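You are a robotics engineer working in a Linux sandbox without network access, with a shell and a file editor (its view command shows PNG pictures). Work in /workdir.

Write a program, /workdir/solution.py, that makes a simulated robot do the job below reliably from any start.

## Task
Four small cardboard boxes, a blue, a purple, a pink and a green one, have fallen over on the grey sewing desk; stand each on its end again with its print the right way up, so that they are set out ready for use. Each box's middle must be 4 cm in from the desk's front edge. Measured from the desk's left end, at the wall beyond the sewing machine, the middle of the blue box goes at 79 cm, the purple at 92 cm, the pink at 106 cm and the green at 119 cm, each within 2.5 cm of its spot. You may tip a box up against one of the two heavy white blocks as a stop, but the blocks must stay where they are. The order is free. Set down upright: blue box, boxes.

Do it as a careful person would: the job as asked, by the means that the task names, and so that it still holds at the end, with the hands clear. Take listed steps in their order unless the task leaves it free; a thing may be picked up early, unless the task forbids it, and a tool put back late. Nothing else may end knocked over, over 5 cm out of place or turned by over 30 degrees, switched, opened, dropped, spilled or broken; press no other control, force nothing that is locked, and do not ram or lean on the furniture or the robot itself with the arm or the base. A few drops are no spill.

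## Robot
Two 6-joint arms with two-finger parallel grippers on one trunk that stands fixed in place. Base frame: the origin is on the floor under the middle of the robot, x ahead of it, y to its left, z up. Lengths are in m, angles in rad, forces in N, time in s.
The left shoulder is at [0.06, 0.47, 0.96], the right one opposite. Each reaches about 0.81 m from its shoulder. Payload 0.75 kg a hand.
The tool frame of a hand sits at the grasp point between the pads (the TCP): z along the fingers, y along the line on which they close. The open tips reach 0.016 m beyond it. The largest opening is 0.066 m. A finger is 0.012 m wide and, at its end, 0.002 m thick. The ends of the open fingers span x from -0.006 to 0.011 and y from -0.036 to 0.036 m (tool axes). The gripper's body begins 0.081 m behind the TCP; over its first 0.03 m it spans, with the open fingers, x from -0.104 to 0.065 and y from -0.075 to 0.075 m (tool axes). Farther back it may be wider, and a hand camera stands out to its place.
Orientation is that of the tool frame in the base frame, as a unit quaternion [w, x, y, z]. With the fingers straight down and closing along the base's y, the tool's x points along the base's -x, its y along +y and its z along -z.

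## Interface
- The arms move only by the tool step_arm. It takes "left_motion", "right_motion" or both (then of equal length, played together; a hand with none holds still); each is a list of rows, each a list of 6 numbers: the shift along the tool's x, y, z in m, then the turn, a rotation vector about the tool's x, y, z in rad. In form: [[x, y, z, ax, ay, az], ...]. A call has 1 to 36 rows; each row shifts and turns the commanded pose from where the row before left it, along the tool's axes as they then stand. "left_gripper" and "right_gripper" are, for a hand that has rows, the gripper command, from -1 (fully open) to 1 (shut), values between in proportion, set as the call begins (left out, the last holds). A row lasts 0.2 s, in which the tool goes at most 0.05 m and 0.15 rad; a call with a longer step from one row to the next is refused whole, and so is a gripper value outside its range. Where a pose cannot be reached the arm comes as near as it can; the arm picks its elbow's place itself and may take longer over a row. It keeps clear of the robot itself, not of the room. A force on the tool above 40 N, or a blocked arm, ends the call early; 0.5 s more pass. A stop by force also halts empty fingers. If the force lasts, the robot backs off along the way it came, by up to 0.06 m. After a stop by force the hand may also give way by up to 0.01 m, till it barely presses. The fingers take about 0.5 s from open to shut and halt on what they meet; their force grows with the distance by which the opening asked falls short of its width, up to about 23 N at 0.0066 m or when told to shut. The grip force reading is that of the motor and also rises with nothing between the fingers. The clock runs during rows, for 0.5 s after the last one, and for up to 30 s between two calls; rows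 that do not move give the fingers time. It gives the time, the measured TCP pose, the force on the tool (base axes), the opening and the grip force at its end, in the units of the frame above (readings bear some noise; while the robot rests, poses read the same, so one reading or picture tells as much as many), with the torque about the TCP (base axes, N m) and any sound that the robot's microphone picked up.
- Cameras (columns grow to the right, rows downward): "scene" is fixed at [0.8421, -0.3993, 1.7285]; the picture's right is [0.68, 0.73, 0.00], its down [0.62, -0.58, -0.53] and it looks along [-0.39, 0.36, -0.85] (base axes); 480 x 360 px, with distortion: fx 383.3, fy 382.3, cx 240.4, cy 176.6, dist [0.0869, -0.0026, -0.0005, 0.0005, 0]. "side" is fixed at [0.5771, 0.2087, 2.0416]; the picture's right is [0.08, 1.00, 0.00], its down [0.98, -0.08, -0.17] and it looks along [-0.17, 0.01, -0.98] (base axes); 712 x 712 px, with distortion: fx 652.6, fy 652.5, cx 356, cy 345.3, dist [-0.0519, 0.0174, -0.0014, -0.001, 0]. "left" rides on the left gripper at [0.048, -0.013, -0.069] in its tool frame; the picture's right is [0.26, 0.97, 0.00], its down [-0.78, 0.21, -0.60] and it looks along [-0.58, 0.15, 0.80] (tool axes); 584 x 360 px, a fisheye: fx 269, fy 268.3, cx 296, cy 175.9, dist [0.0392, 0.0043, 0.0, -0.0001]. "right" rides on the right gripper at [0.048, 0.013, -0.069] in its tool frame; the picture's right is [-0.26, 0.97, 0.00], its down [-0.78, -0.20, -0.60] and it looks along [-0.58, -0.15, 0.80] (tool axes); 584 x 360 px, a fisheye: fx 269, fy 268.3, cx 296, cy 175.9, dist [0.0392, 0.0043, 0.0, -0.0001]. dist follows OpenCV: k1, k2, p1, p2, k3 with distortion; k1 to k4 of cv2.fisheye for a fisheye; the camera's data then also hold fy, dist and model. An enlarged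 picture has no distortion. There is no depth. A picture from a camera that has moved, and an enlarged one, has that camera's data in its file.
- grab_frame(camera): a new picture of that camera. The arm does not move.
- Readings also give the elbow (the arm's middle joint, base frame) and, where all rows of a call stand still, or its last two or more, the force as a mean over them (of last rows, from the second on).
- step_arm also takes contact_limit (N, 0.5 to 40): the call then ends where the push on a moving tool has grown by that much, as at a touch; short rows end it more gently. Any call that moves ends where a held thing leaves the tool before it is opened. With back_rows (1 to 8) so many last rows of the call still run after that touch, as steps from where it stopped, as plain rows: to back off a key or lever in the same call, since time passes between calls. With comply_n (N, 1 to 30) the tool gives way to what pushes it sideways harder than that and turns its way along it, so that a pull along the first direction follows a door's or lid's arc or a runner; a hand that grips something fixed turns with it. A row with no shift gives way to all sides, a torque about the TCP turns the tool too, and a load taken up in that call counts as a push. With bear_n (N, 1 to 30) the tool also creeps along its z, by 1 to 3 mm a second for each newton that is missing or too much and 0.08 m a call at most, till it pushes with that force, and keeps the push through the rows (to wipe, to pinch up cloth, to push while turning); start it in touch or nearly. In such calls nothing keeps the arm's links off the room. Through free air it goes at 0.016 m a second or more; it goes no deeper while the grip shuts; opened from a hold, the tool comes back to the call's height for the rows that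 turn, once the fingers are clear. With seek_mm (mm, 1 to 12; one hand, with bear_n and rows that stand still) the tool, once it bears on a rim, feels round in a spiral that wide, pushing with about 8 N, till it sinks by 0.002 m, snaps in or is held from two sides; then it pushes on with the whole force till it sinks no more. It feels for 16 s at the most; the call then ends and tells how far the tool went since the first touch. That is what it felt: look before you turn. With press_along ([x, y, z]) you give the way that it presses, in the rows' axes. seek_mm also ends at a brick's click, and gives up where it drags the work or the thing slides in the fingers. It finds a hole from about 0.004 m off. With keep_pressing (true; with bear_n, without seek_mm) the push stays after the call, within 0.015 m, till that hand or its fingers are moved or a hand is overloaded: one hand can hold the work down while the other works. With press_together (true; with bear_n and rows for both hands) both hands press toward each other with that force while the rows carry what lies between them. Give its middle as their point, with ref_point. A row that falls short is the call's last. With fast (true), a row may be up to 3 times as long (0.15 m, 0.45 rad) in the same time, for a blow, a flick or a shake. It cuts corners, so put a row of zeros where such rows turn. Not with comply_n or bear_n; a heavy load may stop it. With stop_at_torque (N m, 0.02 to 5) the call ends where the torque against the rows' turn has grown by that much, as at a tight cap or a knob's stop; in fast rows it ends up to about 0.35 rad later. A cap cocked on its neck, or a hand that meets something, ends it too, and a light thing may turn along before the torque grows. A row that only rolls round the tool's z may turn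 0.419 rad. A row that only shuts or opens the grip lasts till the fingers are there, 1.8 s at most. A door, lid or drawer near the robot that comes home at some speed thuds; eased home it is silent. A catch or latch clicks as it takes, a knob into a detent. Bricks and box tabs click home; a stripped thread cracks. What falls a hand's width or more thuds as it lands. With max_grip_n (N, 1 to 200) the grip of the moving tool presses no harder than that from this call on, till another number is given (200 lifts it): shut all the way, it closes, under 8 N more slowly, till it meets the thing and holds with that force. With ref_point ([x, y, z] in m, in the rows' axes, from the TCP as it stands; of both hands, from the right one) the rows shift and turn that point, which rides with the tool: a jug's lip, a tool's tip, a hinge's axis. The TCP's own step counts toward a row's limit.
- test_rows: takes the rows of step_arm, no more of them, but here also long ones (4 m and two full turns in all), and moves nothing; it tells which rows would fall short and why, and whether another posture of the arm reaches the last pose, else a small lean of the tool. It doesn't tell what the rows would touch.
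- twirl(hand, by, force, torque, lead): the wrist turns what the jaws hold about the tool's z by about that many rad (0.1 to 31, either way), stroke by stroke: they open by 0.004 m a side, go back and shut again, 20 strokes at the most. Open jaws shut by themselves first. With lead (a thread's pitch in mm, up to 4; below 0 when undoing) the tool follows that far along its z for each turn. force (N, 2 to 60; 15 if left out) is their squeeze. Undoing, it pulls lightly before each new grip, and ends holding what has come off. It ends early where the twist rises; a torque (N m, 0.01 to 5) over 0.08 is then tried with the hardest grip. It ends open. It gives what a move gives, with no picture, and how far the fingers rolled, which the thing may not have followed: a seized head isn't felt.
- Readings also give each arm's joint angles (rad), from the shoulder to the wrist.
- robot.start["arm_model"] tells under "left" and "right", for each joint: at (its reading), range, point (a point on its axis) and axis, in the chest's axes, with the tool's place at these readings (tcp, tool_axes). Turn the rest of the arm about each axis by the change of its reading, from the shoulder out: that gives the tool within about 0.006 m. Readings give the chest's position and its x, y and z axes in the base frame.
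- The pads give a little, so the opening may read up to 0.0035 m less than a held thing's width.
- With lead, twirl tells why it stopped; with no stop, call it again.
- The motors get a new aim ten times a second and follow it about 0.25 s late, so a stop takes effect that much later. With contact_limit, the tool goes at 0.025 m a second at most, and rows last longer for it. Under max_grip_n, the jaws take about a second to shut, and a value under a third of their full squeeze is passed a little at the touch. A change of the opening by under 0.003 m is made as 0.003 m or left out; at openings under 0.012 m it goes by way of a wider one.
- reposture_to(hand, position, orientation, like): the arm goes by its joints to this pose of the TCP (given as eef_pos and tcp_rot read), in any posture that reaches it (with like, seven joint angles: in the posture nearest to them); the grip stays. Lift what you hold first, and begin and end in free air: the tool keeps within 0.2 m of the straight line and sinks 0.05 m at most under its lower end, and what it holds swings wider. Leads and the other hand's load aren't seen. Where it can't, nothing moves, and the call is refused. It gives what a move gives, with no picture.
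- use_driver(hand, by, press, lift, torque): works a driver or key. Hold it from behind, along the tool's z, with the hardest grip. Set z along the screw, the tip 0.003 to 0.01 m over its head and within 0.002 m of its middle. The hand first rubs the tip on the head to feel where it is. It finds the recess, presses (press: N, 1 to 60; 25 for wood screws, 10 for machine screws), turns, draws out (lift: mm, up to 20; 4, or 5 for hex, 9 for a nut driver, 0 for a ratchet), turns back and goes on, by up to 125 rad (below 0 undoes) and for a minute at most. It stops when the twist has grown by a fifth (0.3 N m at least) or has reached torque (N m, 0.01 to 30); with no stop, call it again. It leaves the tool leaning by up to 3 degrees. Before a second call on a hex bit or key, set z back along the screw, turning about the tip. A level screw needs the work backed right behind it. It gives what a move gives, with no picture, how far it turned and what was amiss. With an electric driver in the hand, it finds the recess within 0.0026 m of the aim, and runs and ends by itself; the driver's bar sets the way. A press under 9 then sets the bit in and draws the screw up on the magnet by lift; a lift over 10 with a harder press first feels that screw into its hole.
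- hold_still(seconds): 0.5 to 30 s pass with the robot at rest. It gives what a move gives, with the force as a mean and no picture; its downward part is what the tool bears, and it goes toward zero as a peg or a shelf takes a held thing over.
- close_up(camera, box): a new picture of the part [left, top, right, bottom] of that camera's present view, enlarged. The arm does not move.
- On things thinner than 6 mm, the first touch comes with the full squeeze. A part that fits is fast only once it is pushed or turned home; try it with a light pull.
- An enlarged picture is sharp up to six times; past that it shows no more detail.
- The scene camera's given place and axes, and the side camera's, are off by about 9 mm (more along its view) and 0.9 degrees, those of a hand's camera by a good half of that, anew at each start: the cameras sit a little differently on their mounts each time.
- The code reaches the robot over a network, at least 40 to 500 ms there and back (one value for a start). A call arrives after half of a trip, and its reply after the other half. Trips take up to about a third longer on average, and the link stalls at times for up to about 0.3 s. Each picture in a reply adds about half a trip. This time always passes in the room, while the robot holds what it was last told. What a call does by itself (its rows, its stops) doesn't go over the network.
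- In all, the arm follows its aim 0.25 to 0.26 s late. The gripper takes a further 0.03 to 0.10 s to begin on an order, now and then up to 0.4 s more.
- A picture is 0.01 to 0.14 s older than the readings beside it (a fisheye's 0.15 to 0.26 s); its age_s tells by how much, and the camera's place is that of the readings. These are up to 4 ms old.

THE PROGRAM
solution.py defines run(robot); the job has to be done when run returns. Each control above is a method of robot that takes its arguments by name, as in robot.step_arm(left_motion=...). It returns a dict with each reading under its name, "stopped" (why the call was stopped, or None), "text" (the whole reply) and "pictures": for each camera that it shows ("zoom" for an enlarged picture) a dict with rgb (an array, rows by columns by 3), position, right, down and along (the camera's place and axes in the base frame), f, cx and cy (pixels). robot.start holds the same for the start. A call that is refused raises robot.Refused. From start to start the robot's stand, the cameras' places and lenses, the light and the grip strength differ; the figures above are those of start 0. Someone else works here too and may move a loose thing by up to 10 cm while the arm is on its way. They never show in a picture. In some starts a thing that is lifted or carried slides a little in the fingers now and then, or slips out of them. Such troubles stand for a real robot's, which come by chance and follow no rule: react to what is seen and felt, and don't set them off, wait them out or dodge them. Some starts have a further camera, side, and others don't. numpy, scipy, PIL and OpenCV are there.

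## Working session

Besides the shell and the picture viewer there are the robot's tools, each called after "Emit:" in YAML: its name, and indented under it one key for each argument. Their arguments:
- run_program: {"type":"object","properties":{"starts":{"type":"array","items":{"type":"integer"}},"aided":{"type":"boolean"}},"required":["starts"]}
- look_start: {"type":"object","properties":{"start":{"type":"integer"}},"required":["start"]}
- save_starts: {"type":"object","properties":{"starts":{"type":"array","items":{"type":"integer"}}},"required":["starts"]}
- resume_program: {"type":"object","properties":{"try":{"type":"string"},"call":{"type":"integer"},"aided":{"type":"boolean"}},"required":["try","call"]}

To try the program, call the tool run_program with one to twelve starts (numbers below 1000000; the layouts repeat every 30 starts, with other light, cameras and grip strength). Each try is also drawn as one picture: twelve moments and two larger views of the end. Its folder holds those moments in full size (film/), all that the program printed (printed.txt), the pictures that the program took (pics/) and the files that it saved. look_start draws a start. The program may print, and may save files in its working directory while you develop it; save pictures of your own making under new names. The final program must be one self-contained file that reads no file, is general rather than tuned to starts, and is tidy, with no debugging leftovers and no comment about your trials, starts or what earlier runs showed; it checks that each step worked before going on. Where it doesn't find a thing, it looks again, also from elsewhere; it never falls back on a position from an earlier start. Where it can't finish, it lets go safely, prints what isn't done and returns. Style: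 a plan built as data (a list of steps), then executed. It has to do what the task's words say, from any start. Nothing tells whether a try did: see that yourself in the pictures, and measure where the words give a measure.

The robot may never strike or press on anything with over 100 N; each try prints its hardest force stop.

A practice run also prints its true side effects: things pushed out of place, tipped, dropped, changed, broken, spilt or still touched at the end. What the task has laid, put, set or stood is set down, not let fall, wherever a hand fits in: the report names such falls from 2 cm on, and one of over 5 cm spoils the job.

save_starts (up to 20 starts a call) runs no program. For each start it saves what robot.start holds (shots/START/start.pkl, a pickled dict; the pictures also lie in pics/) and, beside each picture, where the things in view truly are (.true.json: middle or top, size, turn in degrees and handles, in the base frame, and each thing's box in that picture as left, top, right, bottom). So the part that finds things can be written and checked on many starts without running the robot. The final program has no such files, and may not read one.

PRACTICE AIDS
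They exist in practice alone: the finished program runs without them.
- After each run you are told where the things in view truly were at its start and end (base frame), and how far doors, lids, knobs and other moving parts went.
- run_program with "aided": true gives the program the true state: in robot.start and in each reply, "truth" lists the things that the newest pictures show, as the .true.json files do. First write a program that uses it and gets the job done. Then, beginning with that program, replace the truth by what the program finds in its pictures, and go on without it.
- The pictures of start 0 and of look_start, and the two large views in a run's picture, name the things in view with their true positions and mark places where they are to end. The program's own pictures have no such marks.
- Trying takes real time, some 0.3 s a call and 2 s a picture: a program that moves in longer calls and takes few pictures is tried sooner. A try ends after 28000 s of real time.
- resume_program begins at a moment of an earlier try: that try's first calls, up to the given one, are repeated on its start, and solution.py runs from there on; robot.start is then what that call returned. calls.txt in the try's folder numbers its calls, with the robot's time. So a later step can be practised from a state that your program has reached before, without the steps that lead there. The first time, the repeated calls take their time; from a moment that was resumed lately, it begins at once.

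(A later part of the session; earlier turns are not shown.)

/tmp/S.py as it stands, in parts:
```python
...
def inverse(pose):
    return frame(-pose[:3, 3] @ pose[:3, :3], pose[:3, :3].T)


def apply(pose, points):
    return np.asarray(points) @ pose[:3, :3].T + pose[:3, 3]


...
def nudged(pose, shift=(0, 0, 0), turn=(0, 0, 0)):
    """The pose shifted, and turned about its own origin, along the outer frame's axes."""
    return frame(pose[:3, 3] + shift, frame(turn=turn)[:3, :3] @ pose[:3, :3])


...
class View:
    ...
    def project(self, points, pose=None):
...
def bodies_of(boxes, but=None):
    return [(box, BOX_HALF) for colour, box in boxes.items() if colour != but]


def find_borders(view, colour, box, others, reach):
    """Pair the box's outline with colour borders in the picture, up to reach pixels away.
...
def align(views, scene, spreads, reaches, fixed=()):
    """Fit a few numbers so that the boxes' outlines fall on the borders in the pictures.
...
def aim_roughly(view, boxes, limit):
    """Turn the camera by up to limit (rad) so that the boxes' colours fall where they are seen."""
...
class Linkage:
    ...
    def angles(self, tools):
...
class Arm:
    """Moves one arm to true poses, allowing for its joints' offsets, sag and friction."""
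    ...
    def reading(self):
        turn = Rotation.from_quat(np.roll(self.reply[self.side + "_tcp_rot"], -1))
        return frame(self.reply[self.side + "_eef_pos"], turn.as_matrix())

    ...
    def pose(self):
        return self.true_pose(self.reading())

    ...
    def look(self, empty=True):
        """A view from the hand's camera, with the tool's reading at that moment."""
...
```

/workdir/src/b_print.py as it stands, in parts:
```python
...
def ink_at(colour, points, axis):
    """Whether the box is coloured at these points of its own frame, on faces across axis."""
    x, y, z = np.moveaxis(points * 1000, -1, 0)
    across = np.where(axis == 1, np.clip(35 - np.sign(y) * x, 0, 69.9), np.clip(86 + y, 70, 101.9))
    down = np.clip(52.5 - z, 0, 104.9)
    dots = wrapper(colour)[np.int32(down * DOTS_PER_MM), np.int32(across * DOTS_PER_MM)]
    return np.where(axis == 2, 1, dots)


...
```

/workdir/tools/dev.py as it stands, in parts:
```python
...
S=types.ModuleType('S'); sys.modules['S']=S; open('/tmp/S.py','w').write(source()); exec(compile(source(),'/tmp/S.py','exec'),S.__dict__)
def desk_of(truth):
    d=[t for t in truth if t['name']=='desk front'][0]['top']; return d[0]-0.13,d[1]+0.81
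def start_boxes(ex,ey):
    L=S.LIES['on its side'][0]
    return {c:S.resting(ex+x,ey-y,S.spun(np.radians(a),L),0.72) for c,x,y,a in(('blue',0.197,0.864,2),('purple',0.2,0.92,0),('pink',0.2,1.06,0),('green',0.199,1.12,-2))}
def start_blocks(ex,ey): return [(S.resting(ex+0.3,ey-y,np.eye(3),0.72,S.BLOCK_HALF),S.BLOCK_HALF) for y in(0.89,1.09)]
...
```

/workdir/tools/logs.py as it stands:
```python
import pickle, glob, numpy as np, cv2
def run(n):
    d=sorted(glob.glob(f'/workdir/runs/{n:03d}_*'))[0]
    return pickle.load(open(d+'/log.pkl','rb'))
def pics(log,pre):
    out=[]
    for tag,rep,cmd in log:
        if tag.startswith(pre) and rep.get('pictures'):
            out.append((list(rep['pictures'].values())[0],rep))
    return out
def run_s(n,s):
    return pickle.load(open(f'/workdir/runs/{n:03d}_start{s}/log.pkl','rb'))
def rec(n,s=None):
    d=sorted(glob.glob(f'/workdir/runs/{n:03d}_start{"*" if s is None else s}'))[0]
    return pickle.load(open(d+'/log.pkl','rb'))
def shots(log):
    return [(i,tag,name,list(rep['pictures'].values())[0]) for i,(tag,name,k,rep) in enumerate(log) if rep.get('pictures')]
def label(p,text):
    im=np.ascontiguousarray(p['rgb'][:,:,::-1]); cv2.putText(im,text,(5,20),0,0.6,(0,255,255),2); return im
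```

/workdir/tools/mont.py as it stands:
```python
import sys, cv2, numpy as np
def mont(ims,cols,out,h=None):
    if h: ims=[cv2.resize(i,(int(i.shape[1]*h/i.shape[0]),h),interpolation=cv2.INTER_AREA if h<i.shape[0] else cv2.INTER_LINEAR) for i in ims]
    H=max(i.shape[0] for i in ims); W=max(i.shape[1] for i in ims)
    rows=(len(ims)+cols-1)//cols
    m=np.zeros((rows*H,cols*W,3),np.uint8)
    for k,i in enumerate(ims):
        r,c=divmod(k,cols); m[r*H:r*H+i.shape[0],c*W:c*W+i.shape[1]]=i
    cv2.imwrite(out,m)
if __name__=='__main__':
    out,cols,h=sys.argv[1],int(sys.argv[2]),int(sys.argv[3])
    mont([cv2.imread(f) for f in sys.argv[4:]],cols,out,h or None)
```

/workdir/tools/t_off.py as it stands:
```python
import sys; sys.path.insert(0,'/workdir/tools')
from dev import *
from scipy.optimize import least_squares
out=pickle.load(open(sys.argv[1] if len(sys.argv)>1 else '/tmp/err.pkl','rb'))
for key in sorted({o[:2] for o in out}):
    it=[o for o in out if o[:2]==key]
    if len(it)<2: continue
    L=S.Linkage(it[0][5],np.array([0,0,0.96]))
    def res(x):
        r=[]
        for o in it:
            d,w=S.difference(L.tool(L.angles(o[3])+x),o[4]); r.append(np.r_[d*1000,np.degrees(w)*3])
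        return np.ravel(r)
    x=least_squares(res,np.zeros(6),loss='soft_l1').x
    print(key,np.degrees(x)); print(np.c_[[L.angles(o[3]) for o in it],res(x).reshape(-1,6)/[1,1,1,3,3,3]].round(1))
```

View /workdir/view/a.png

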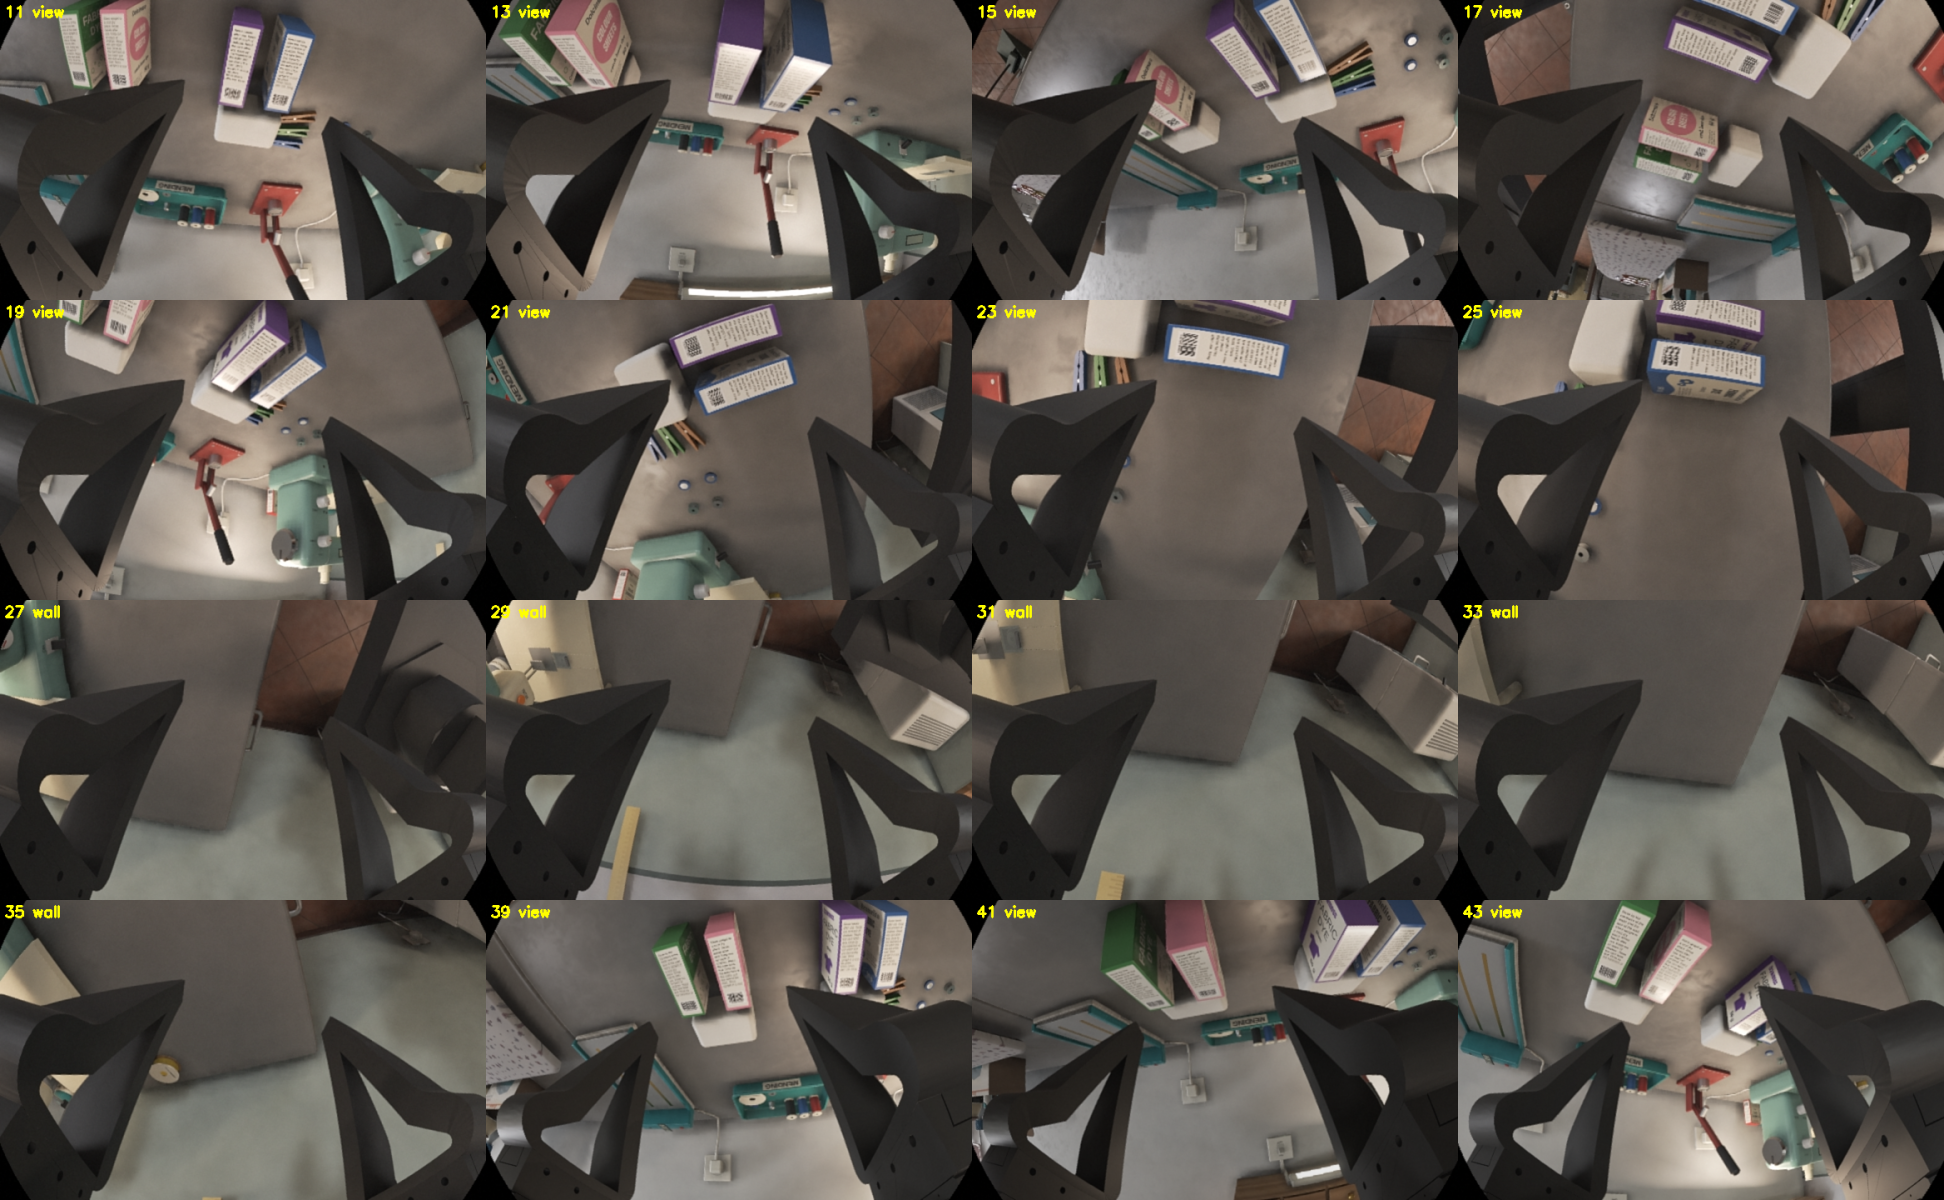

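```bash
cd /workdir && sed -i "s/('green',0.199,1.12,-2)/('green',0.199,1.12,0)/" tools/dev.py && cat >> tools/dev.py <<'EOF'
class Fake:
    def __init__(s,start): s.start=start; s.next=None
    def grab_frame(s,camera): return s.next
def hand_views(n,s,tags=('view',)):
    st,log=rec(n,s); f=Fake(st); A={h:S.Arm(f,h) for h in('left','right')}; out=[]
    for tag,name,k,rep in log:
        if 'left_eef_pos' in rep:
            for a in A.values(): a.reply=rep
        if name=='grab_frame' and k['camera'] in A and tag in tags:
            f.next=rep; out.append((A[k['camera']],A[k['camera']].look(),tag))
    return st,log,A,out
EOF
cat > tools/t_res.py <<'EOF'
import sys; sys.path.insert(0,'/workdir/tools')
from dev import *
RES={c:[] for c in S.INKS}; out=[]
for s in (1,2,3,4,5,8):
    st,log,A,V=hand_views(7,s); ex,ey=desk_of(st['truth']); B=start_boxes(ex,ey); K=start_blocks(ex,ey)
    P=[]
    for a,v,_ in V:
        v.pose=v.reading@a.mount; R=S.aim_roughly(v,B,0.15)
        x,met=S.align([v],lambda x:([S.nudged(R,x[:3],x[3:])],B),[0.012]*3+[0.05]*3,[10,6,4,3,2],K); P.append(v.pose)
    n=len(V)
    def scene(x):
        return [S.nudged(P[i],x[6*i:6*i+3],x[6*i+3:6*i+6]) for i in range(n)],{c:S.nudged(b,(*x[6*n+3*j:6*n+3*j+2],0),(0,0,x[6*n+3*j+2])) for j,(c,b) in enumerate(B.items())}
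    x,met=S.align([v for _,v,_ in V],scene,([0.01]*3+[0.04]*3)*n+[0.001,0.001,0.02]*4,[3,3,2],K)
    print(s,'boxes',np.round(x[6*n:].reshape(4,3)*[1000,1000,57.3],1).ravel(),np.round(list(met.values()),2))
    B=scene(x)[1]
    for a,v,_ in V:
        out.append((s,a.side,None,v.reading,v.pose@S.inverse(a.mount),st['arm_model'][a.side]))
        for c,b in B.items():
            p,nn,f,cnt=S.find_borders(v,c,b,S.bodies_of(B,c)+K,3)
            r=np.sum(nn*(f-v.project(S.apply(b,p))),axis=1)
            RES[c]+= [(*pp,rr,np.linalg.norm(S.apply(b,pp)-v.eye)/269*1000) for pp,rr in zip(p*1000,r)]
pickle.dump(out,open('/tmp/err.pkl','wb'))
for c,r in RES.items():
    r=np.array(r); x,y,z=r[:,:3].T; print(c)
    near=lambda a,b:np.abs(a-b)<0.05
    for name,m in (('label y-',near(x,35)&near(y,-13.4)),('label y+',near(x,35)&near(y,13.4)),('label top',near(x,35)&near(z,47.3)),('label foot',near(x,35)&near(z,-47.3)),
        ('edge up y-',near(x,35)&near(y,-16)),('edge up y+',near(x,35)&near(y,16)),('edge top y-',near(z,52.5)&near(y,-16)),('edge top y+',near(z,52.5)&near(y,16)),('edge top low',near(z,52.5)&near(x,-35)),('edge top up',near(z,52.5)&near(x,35)),('edge foot up',near(z,-52.5)&near(x,35)),
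        ('edge low y-',near(x,-35)&near(y,-16)),('edge low y+',near(x,-35)&near(y,16)),
        ('print y-',near(y,-16)&(abs(x)<34.9)&(abs(z)<52.4)),('print y+',near(y,16)&(abs(x)<34.9)&(abs(z)<52.4))):
        if m.sum()>10: print(f'   {name:14s} n={m.sum():5d} median px {np.median(r[m,3]):5.2f}  mad {np.median(np.abs(r[m,3]-np.median(r[m,3]))):.2f}  mm/px {r[m,4].mean():.2f}')
EOF
time python3 tools/t_res.py; python3 tools/t_off.py
```

```text
1 boxes [-0.1 -0.4 -0.  -0.1 -0.2 -0.1  0.1 -0.1 -0.2  0.1  0.7 -0.4] [0.53 0.42 0.38 0.52]
2 boxes [ 0.3 -0.2 -0.3 -0.4 -0.2 -0.3 -0.4  0.1  0.6  0.4  0.2 -0.2] [0.43 0.33 0.37 0.57]
3 boxes [ 0.4 -1.   0.2 -0.3 -0.5  0.1 -1.   0.7  0.4  0.8  0.9 -0.3] [0.5  0.37 0.36 0.48]
4 boxes [ 0.1 -0.8 -0.3 -0.1  0.2 -0.5 -0.4  0.1  0.3  0.5  0.4 -0. ] [0.51 0.42 0.38 0.6 ]
5 boxes [ 0.2 -0.4 -0.3 -0.1  0.2  0.3 -0.4  0.   0.3  0.3  0.2 -0.3] [0.52 0.38 0.46 0.57]
8 boxes [ 0.1 -0.4 -0.  -0.1 -0.6 -0.1 -0.3  0.   0.4  0.1  0.9 -0.5] [0.45 0.37 0.4  0.48]
blue
   label y-       n= 1892 median px  0.21  mad 0.28  mm/px 169.48
   label y+       n= 1603 median px -0.06  mad 0.30  mm/px 169.32
   label top      n=  407 median px  0.23  mad 0.51  mm/px 219.83
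   label foot     n=  447 median px  0.51  mad 0.55  mm/px 220.33
   edge up y-     n=  623 median px -65025.00  mad 0.00  mm/px 172.05
   edge up y+     n= 1470 median px -0.20  mad 0.26  mm/px 177.62
   edge top y-    n=  604 median px -0.23  mad 0.40  mm/px 215.68
   edge top y+    n=  160 median px -65025.00  mad 0.00  mm/px 216.27
   edge top low   n=  148 median px -65025.00  mad 0.00  mm/px 236.84
   edge top up    n=   96 median px -65025.00  mad 0.00  mm/px 236.47
   edge foot up   n=  495 median px  0.17  mad 0.60  mm/px 236.88
   edge low y-    n=   21 median px -65025.00  mad 0.00  mm/px 223.03
   edge low y+    n=  117 median px  0.04  mad 0.22  mm/px 188.76
   print y-       n=  202 median px 18634.66  mad 19091.48  mm/px 135.59
   print y+       n=  171 median px 32512.50  mad 7231.72  mm/px 132.84
purple
   label y-       n= 1764 median px  0.21  mad 0.37  mm/px 168.58
   label y+       n= 1883 median px  0.03  mad 0.34  mm/px 168.57
   label top      n=  469 median px  0.29  mad 0.62  mm/px 219.84
   label foot     n=  340 median px  0.71  mad 0.72  mm/px 220.36
   edge up y-     n=  589 median px -65025.00  mad 0.00  mm/px 179.55
   edge up y+     n= 1197 median px -0.49  mad 0.50  mm/px 175.80
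   edge top y-    n=  714 median px  0.19  mad 0.72  mm/px 215.21
   edge top y+    n=  491 median px -65025.00  mad 0.00  mm/px 218.01
   edge top low   n=  133 median px -65025.00  mad 0.00  mm/px 237.02
   edge top up    n=   99 median px -65025.00  mad 0.00  mm/px 236.70
   edge foot up   n=  363 median px -0.20  mad 0.74  mm/px 236.96
   edge low y-    n=  228 median px -65025.00  mad 0.00  mm/px 185.34
   print y-       n= 1034 median px 16537.00  mad 15975.50  mm/px 128.71
   print y+       n=  437 median px 19193.39  mad 13319.11  mm/px 130.45
pink
   label y-       n= 1894 median px  0.51  mad 0.82  mm/px 169.33
   label y+       n= 1677 median px  0.26  mad 0.57  mm/px 168.64
   label top      n=  439 median px  0.01  mad 0.80  mm/px 219.81
   label foot     n=  389 median px  0.18  mad 0.84  mm/px 220.44
   edge up y-     n=  611 median px -65025.00  mad 0.00  mm/px 175.88
   edge up y+     n= 1624 median px -1.15  mad 0.73  mm/px 179.80
   edge top y-    n=  606 median px -0.22  mad 0.69  mm/px 216.26
   edge top y+    n=  422 median px -65025.00  mad 0.00  mm/px 216.43
   edge top low   n=  133 median px -65025.00  mad 0.00  mm/px 236.80
   edge top up    n=  108 median px -65025.00  mad 0.00  mm/px 236.64
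   edge foot up   n=  479 median px -0.00  mad 0.72  mm/px 236.91
   edge low y-    n=   29 median px -65025.00  mad 0.00  mm/px 147.86
   edge low y+    n=  237 median px  0.02  mad 1.06  mm/px 165.53
   print y-       n=  436 median px 6043.46  mad 26469.04  mm/px 126.13
   print y+       n=  875 median px 32512.50  mad 18736.89  mm/px 123.16
green
   label y-       n= 1487 median px -0.02  mad 0.25  mm/px 170.50
   label y+       n= 1758 median px -0.06  mad 0.40  mm/px 170.01
   label top      n=  394 median px  0.04  mad 0.44  mm/px 219.84
   label foot     n=  501 median px -0.01  mad 0.73  mm/px 220.34
   edge up y-     n=  259 median px -65025.00  mad 0.00  mm/px 181.72
   edge up y+     n= 1430 median px -0.13  mad 0.48  mm/px 178.26
   edge top y-    n=  473 median px  1.05  mad 0.52  mm/px 216.60
   edge top y+    n=   95 median px  1.35  mad 1.02  mm/px 220.60
   edge top low   n=  143 median px -65025.00  mad 0.00  mm/px 236.91
   edge top up    n=   95 median px -65025.00  mad 0.00  mm/px 236.45
   edge foot up   n=  622 median px  0.39  mad 0.72  mm/px 236.82
   edge low y+    n=  243 median px  0.11  mad 0.63  mm/px 185.38
   print y-       n=  149 median px 32512.50  mad 0.00  mm/px 90.05
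   print y+       n=   48 median px 11003.87  mad 21508.63  mm/px 103.83
(1, 'left') [ 1.347 -0.545  0.522 -4.745  0.201  0.944]
[[-0.8  0.7  1.   0.1  1.3 -0.8  1.6 -3.4  2.8  0.4 -0.   0.2]
 [-1.1  0.6  1.6  1.   0.7 -1.8  0.2  0.9 -0.7 -0.2 -0.1 -1.6]
 [-0.7  0.4  1.6 -0.   0.7  0.1 -2.5 -0.6 -2.2 -0.8 -0.2 -0.3]
 [-0.6  0.7  1.  -0.1  1.3  0.8  0.2  1.4  0.9 -1.9  1.6  0.8]
 [-1.   0.8  1.   0.5  1.3 -1.6 -1.1 -1.5  0.8  0.4 -0.3  0.1]
 [-0.6  0.9  0.7 -0.1  1.5 -1.7  2.4  1.7  1.6 -0.9  1.3  0.1]
 [-0.5  0.7  1.2 -0.3  1.2 -1.9 -3.2  8.5 -3.5 -3.7 -0.4 -0.5]
 [-0.2  0.7  1.5 -0.8  1.  -1.3  2.5 -1.7 -2.3  0.1  1.8 -1.2]]
(1, 'right') [-0.197  0.003  0.021  0.967  0.051  1.265]
[[ 0.9  1.1  0.3 -0.1  1.7  0.9  0.2  0.5  0.1 -0.  -0.1 -0.1]
 [ 1.2  0.9  1.2 -0.8  0.9  1.6  0.3 -2.4 -1.8  0.1 -0.8  0.3]
 [ 0.9  0.6  1.3 -0.1  0.8  0.1 -2.   2.5  1.2 -0.2 -0.3  0.1]
 [ 0.8  1.1  0.4  0.1  1.5 -0.6 -2.1  3.8  2.7 -0.7  0.1 -0.2]
 [ 0.6  0.9  0.8  0.2  1.3  2.1  0.7 -2.4 -0.   0.3  0.3  0.1]
 [ 0.4  0.8  1.3  0.8  0.9  1.5  1.8 -3.  -1.4  1.4  0.6  0.3]]
(2, 'left') [-1.041  0.539 -0.629  3.203  0.226  0.191]
[[-0.9  0.8  0.8  0.1  1.4 -0.9  1.3  4.8 -2.3 -0.4  0.  -0.1]
 [-1.1  0.7  1.4  0.9  0.8 -1.7 -0.4 -0.4  1.5  0.1  0.1  3. ]
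 [-0.8  0.5  1.5  0.   0.7 -0.   3.7  3.3 -2.  -0.5  0.8 -0. ]
 [-0.7  0.9  0.8 -0.1  1.4  0.7 -1.4 -2.6 -0.9  0.3 -0.5 -0.6]
 [-1.1  1.   0.7  0.4  1.5 -1.6 -4.2 -4.6  0.   2.6 -1.4  1.5]
 [-0.5  0.8  1.  -0.3  1.2 -2.  -0.5 -0.4  1.   2.1 -0.5 -0.2]
 [-0.3  0.7  1.4 -0.8  1.  -1.4  0.2  2.6  1.  -0.4 -0.5  0.5]]
(2, 'right') [ 0.448  1.022 -1.487 -1.618  1.399 -3.443]
[[ 0.9  0.8  0.8 -0.1  1.4  0.9 -6.7 -0.3 -5.4 -0.6 -3.5  0.4]
 [ 1.1  0.7  1.4 -0.9  0.9  1.7  3.3 -0.4 -0.  -0.1 -0.7 -0.4]
 [ 0.8  0.5  1.5 -0.   0.7  0.1  0.7  1.5  3.7  1.4  0.2 -0.9]
 [ 0.7  0.9  0.8  0.1  1.4 -0.7 -0.2  0.7 -0.1  0.3  0.8  0.4]
 [ 1.1  1.   0.7 -0.4  1.5  1.5 -2.   0.4 -2.2 -1.  -0.4  0.2]
 [ 0.5  0.8  1.   0.2  1.2  2.  -0.5 -1.1  0.2 -1.4 -0.7 -0.2]
 [ 0.3  0.7  1.4  0.8  1.   1.4 -0.2 -2.4  2.4 -0.2 -1.2 -0.8]]
(3, 'left') [-0.084  0.458 -0.574 -0.173  0.262  1.795]
[[-0.7  0.8  0.8  0.1  1.4 -0.8  0.9  1.7 -3.2 -0.8 -0.2 -0.1]
 [-1.   0.7  1.5  0.9  0.7 -1.6 -0.4 -0.7 -0.1 -0.1  0.   1.1]
 [-0.7  0.5  1.4 -0.1  0.7  0.2 -6.8 -7.9  0.7  1.8 -2.2 -0.1]
 [-0.6  0.9  0.7 -0.1  1.4  0.8  3.  -5.1  0.7  0.4  1.9 -0.5]
 [-0.9  0.9  0.8  0.4  1.4 -1.5 -0.2  0.9  1.4 -0.6  0.7  0.7]
 [-0.4  0.9  0.9 -0.3  1.3 -1.9  0.3 -0.2  0.   1.   0.7 -0.2]
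 [-0.2  0.8  1.2 -0.8  1.1 -1.4 -1.2  3.3 -8.8 -2.5 -2.2  0.4]]
(3, 'right') [-0.893  0.259 -0.307  1.794  2.169 -2.727]
[[ 1.1  0.9  1.1 -0.8  0.9  1.5 -2.2  0.9  0.7 -0.   0.3  0. ]
 [ 0.8  0.8  1.1 -0.   0.9  0.   1.4  0.7  7.4 -0.9  1.2  1.7]
 [ 0.6  1.1  0.4  0.2  1.5  2.1 -6.  -2.5 -0.5  0.4 -1.2 -1.7]
 [ 0.4  0.9  1.   0.8  1.   1.6  0.2 -3.  -1.2  1.   0.7  0. ]]
(4, 'left') [ 0.006 -0.563  1.222 -0.447 -1.495 -2.302]
[[-0.8  0.7  1.   0.1  1.3 -0.8  0.4 -0.2  0.5 -0.1 -0.2 -0.1]
 [-1.1  0.6  1.6  1.   0.8 -1.7 -4.1  0.7 -0.4  0.4 -0.1  1. ]
 [-0.7  0.4  1.6 -0.   0.7  0.1 -2.7 -0.2  0.3  0.3 -0.7 -0. ]
 [-0.6  0.8  1.  -0.1  1.3  0.8 -0.1 -2.3 -1.1 -0.8  0.1  0.2]
 [-1.   0.8  1.   0.5  1.3 -1.6 -0.6 -0.4 -3.   1.3 -0.5 -1.1]
 [-0.6  0.9  0.7 -0.1  1.5 -1.7  2.1 -0.6  1.1  0.5  0.3 -0. ]
 [-0.5  0.7  1.2 -0.3  1.2 -1.9  0.4  1.6  1.2  0.3  0.4  0.2]
 [-0.2  0.7  1.5 -0.8  1.  -1.3  4.3  2.6  1.3  0.1  1.1 -0.1]]
(4, 'right') [ 0.646  1.821 -2.699 -2.353  2.734 -1.135]
[[ 0.9  1.1  0.3 -0.1  1.6  0.9 -1.3 -1.2 -0.5  0.7 -0.6  0.6]
 [ 1.2  0.9  1.2 -0.8  0.9  1.6  2.9  2.  -0.   0.4 -0.4 -1.5]
 [ 0.9  0.6  1.3 -0.1  0.8  0.1 -2.3  3.6 -0.9  1.3 -0.5 -0.8]
 [ 0.8  1.1  0.4  0.1  1.5 -0.6  5.4 -1.3 -7.9  3.2  1.3  2. ]
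 [ 0.6  0.9  0.8  0.2  1.3  2.1 -1.4 -0.4  0.5 -1.1  0.4  0.3]
 [ 0.4  0.7  1.3  0.8  0.9  1.5 -1.  -1.2  4.8 -0.8 -1.3 -0.1]]
(5, 'left') [-0.294  0.61  -0.92   1.671  1.066  0.824]
[[-0.9  0.9  0.8  0.1  1.4 -0.9 -1.1  1.  -3.2  0.1 -0.5 -0.6]
 [-1.1  0.7  1.4  0.9  0.8 -1.7 -1.5 -3.   0.5  0.5 -0.6  1.6]
 [-0.8  0.5  1.5  0.   0.7 -0.1  0.3 -2.5  3.   0.2  0.6  0.1]
 [-0.7  0.9  0.8 -0.1  1.4  0.7  2.8 -0.7  0.4 -0.1  1.6 -1.1]
 [-1.1  1.   0.6  0.4  1.5 -1.5 -3.9  2.6 -2.6 -0.1 -1.7  0.7]
 [-0.5  0.8  1.  -0.2  1.2 -2.   0.1  3.9  1.2 -0.3 -0.3  0. ]
 [-0.3  0.7  1.4 -0.8  1.  -1.4 -1.   5.6 -3.  -2.4 -2.1  0.4]]
(5, 'right') [-0.315 -0.727  1.278  1.359 -1.239 -3.364]
[[ 0.9  0.9  0.8 -0.1  1.4  0.9 -0.1  0.6  0.8 -0.5 -0.5 -0.1]
 [ 1.1  0.7  1.4 -0.9  0.8  1.7  0.1 -3.3 -0.5 -0.2  0.2  0.3]
 [ 0.8  0.5  1.5 -0.   0.7  0.  -1.6 -0.2  0.9 -0.5 -0.4 -0.5]
 [ 0.7  0.9  0.7  0.1  1.4 -0.7  5.7  1.1 -2.5  0.7  0.5  0.6]
 [ 1.1  1.   0.7 -0.4  1.5  1.6  0.7  1.  -1.2 -0.9 -0.1  0. ]
 [ 0.7  1.1  0.3  0.1  1.7  1.7 -1.3  1.4  3.6 -0.1 -0.3 -0.2]
 [ 0.5  0.8  1.   0.2  1.2  2.   1.8  0.1  1.7 -0.8  1.7  0.1]
 [ 0.3  0.7  1.4  0.8  1.   1.4  0.1 -3.3  0.1  0.4  1.1 -0.1]]
(8, 'left') [-0.024  0.754 -1.338  0.985  1.717  2.904]
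[[-0.9  0.8  0.8  0.1  1.4 -0.9 -0.8  4.2 -3.9 -1.8  0.1 -0.3]
 [-1.1  0.7  1.4  0.9  0.8 -1.7 -1.  -5.   1.9 -1.  -0.7  0.6]
 [-0.8  0.5  1.4  0.   0.8 -0.   4.3  0.6  1.1 -2.7  1.3 -0.2]
 [-0.7  0.9  0.7 -0.1  1.4  0.7  2.7  2.4  0.8 -2.6  1.2 -0.6]
 [-1.1  1.   0.7  0.4  1.5 -1.6 -4.2 -3.9 -1.5  1.8 -1.3 -1.5]
 [-0.7  1.1  0.3 -0.1  1.7 -1.7 -0.8  0.1 -2.7  0.3  0.1  0.3]
 [-0.5  0.8  1.  -0.2  1.2 -2.  -1.   0.7  0.1  0.2  0.1  0.2]
 [-0.3  0.7  1.4 -0.8  1.  -1.4  0.4  0.6  0.2  0.1 -0.3 -0.1]]
(8, 'right') [ 0.99   0.862 -0.834 -2.887  0.296 -1.102]
[[ 0.9  0.8  0.8 -0.1  1.4  0.9 -2.6 -0.2 -1.1  0.  -1.4  0.2]
 [ 1.1  0.7  1.4 -0.9  0.8  1.7  0.6 -0.4 -1.  -0.3 -0.1  0.1]
 [ 0.8  0.5  1.5 -0.   0.7  0.  -1.3  2.2  3.4 -0.4 -0.4 -0.4]
 [ 0.7  0.9  0.7  0.1  1.4 -0.7 -0.2  1.5  6.  -0.7  0.4 -1. ]
 [ 1.1  1.   0.7 -0.4  1.5  1.6 -0.2  3.6 -0.6 -1.3 -0.1 -0.5]
 [ 0.7  1.1  0.3  0.1  1.7  1.7 -1.6 -0.7  0.7 -0.  -0.8  0.1]
 [ 0.6  0.8  1.   0.2  1.2  2.1  1.4 -3.1 -0.4  0.6  0.4  0.4]
 [ 0.3  0.7  1.4  0.8  1.   1.4  0.3 -3.8 -0.2  0.4 -0.7 -0.8]]
real	0m27.638s
user	0m36.286s
sys	0m0.655s
```

```bash
cd /workdir && python3 - <<'EOF'
import re
p='src/b_print.py'; s=open(p).read()
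s=s.replace("return np.where(axis == 2, 1, dots)","return np.where(axis == 2, 1.0, dots)")
open(p,'w').write(s)
p='tools/t_res.py'; s=open(p).read()
s=s.replace("S.apply(b,pp)-v.eye","S.apply(b,pp/1000)-v.eye")
s=s.replace("if m.sum()>10: print(f'   {name:14s} n={m.sum():5d} median px {np.median(r[m,3]):5.2f}  mad {np.median(np.abs(r[m,3]-np.median(r[m,3]))):.2f}  mm/px {r[m,4].mean():.2f}')",
"if m.sum()>10: print(f'{name}: {np.median(r[m,3]):.2f}~{np.median(np.abs(r[m,3]-np.median(r[m,3]))):.2f}',end=' | ')\n    print()")
open(p,'w').write(s)
p='tools/t_off.py'; s=open(p).read()
s=s.replace("print(key,np.degrees(x)); print(np.c_[[L.angles(o[3]) for o in it],res(x).reshape(-1,6)/[1,1,1,3,3,3]].round(1))","print(key,np.degrees(x).round(1),'rms',np.sqrt(np.mean((res(x).reshape(-1,6)/[1,1,1,3,3,3])**2,axis=0)).round(1))")
open(p,'w').write(s)
EOF
time python3 tools/t_res.py; python3 tools/t_off.py
```

```text
1 boxes [-0.1 -0.6 -0.2 -0.2 -0.2 -0.4 -0.3  0.2 -0.   0.5  0.6 -0.4] [0.86 0.88 0.87 0.93]
2 boxes [ 0.1 -0.6 -0.2 -0.2 -0.1 -0.4 -0.4  0.2  0.1  0.5  0.4 -0.4] [0.87 0.9  0.84 0.95]
3 boxes [ 0.  -0.8 -0.2 -0.2 -0.2 -0.3 -0.4  0.2 -0.2  0.5  0.8 -0.4] [0.81 0.84 0.81 0.91]
4 boxes [-0.1 -0.9 -0.3 -0.1 -0.1 -0.4 -0.3  0.3  0.1  0.5  0.6 -0.3] [0.84 0.86 0.81 0.93]
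5 boxes [ 0.  -0.9 -0.2 -0.2 -0.3 -0.4 -0.3  0.3 -0.   0.5  0.9 -0.3] [0.79 0.84 0.84 0.92]
8 boxes [-0.1 -0.8 -0.3 -0.2 -0.2 -0.4 -0.3  0.2 -0.   0.6  0.6 -0.3] [0.82 0.86 0.88 0.94]
blue
label y-: -0.01~0.20 | label y+: 0.04~0.18 | label top: 0.46~0.20 | label foot: 0.36~0.46 | edge up y-: -0.47~0.26 | edge up y+: -0.29~0.16 | edge top y-: 0.04~0.23 | edge top y+: 0.52~0.22 | edge top low: -0.22~0.25 | edge top up: 0.37~0.25 | edge foot up: 0.33~0.40 | edge low y-: 0.26~0.47 | edge low y+: 0.21~0.37 | print y-: 0.01~0.52 | print y+: 0.03~0.34 | 
purple
label y-: 0.16~0.15 | label y+: -0.01~0.20 | label top: 0.43~0.24 | label foot: 0.40~0.60 | edge up y-: -0.65~0.36 | edge up y+: -0.58~0.40 | edge top y-: 0.20~0.26 | edge top y+: 0.19~0.26 | edge top low: -0.01~0.20 | edge top up: 0.34~0.18 | edge foot up: 0.31~0.47 | edge low y-: 0.17~0.33 | print y-: -0.16~0.30 | print y+: -0.09~0.24 | 
pink
label y-: 0.52~0.47 | label y+: 0.23~0.14 | label top: 0.15~0.16 | label foot: 0.39~0.50 | edge up y-: -0.65~0.35 | edge up y+: -1.12~0.33 | edge top y-: -0.62~0.40 | edge top y+: -0.37~0.36 | edge top low: -0.34~0.24 | edge top up: -0.29~0.25 | edge foot up: -0.17~0.36 | edge low y-: 0.38~0.49 | edge low y+: 0.31~0.81 | print y-: 0.00~0.36 | print y+: 0.20~0.20 | 
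green
label y-: -0.04~0.14 | label y+: 0.05~0.20 | label top: 0.41~0.15 | label foot: 0.10~0.32 | edge up y-: -0.37~0.24 | edge up y+: -0.34~0.27 | edge top y-: 0.71~0.27 | edge top y+: 0.28~0.34 | edge top low: 0.39~0.23 | edge top up: 0.43~0.15 | edge foot up: 0.28~0.31 | edge low y-: -0.37~0.41 | edge low y+: 0.47~0.55 | print y-: 0.35~0.07 | print y+: 0.19~0.18 | 
(1, 'left') [ 1.8 -0.8  0.9 -5.3 -0.1  1.6] rms [2.1 1.6 1.  0.4 0.5 0.1]
(1, 'right') [-0.2  0.1 -0.2  0.9  0.3  1.3] rms [1.2 1.8 0.6 0.5 0.3 0.1]
(2, 'left') [-1.6  0.4 -0.5  3.7 -0.2 -0.4] rms [0.9 0.7 0.5 0.3 0.4 0.1]
(2, 'right') [ 0.6  0.8 -1.1 -1.7  1.2 -3.4] rms [1.6 2.  0.7 0.3 0.6 0.1]
(3, 'left') [-0.1 -0.   0.2 -0.  -0.2  2. ] rms [1.5 2.2 1.  0.3 0.4 0.1]
(3, 'right') [-1.   0.4 -0.6  1.7  2.4 -2.9] rms [0.8 3.1 0.7 0.6 0.2 0.2]
(4, 'left') [-0.2 -0.3  0.8 -0.3 -1.1 -2.6] rms [1.2 2.  1.2 0.3 0.5 0.2]
(4, 'right') [ 0.7  1.5 -2.1 -2.7  2.5 -0.8] rms [1.6 2.9 1.1 0.5 0.5 0.3]
(5, 'left') [-0.4  0.5 -0.5  1.9  0.7  0.7] rms [1.4 2.6 1.  0.3 0.4 0.2]
(5, 'right') [-0.2 -0.2  0.6  1.4 -0.9 -3.3] rms [0.8 1.7 1.3 0.5 0.5 0.2]
(8, 'left') [ 0.4  0.5 -0.8  0.6  1.7  3.9] rms [0.8 3.2 1.1 0.4 0.3 0.2]
(8, 'right') [ 1.2  1.  -1.3 -3.2  0.8 -1. ] rms [1.5 1.5 0.9 0.4 0.4 0.1]
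real	0m27.550s
user	0m36.307s
sys	0m0.608s
```

```bash
cd /workdir
python3 -c "
import sys; sys.path.insert(0,'tools')
from dev import *
st,log=rec(6); sh={i:p for i,t,n,p in shots(log)}
a=cv2.resize(sh[32]['rgb'][70:260,180:330,::-1],None,fx=3,fy=3,interpolation=cv2.INTER_CUBIC)
ims=[a]
for s in (1,2,3):
    st,log=rec(7,s); ims+=[p['rgb'][:,:,::-1] for i,t,n,p in shots(log) if t=='all']
    ims+=[[p['rgb'][:,:,::-1] for i,t,n,p in shots(log) if t=='pair'][1]]
mont(ims[:8],4,'view/a.png',380)
"
```

```text
(no output)
```

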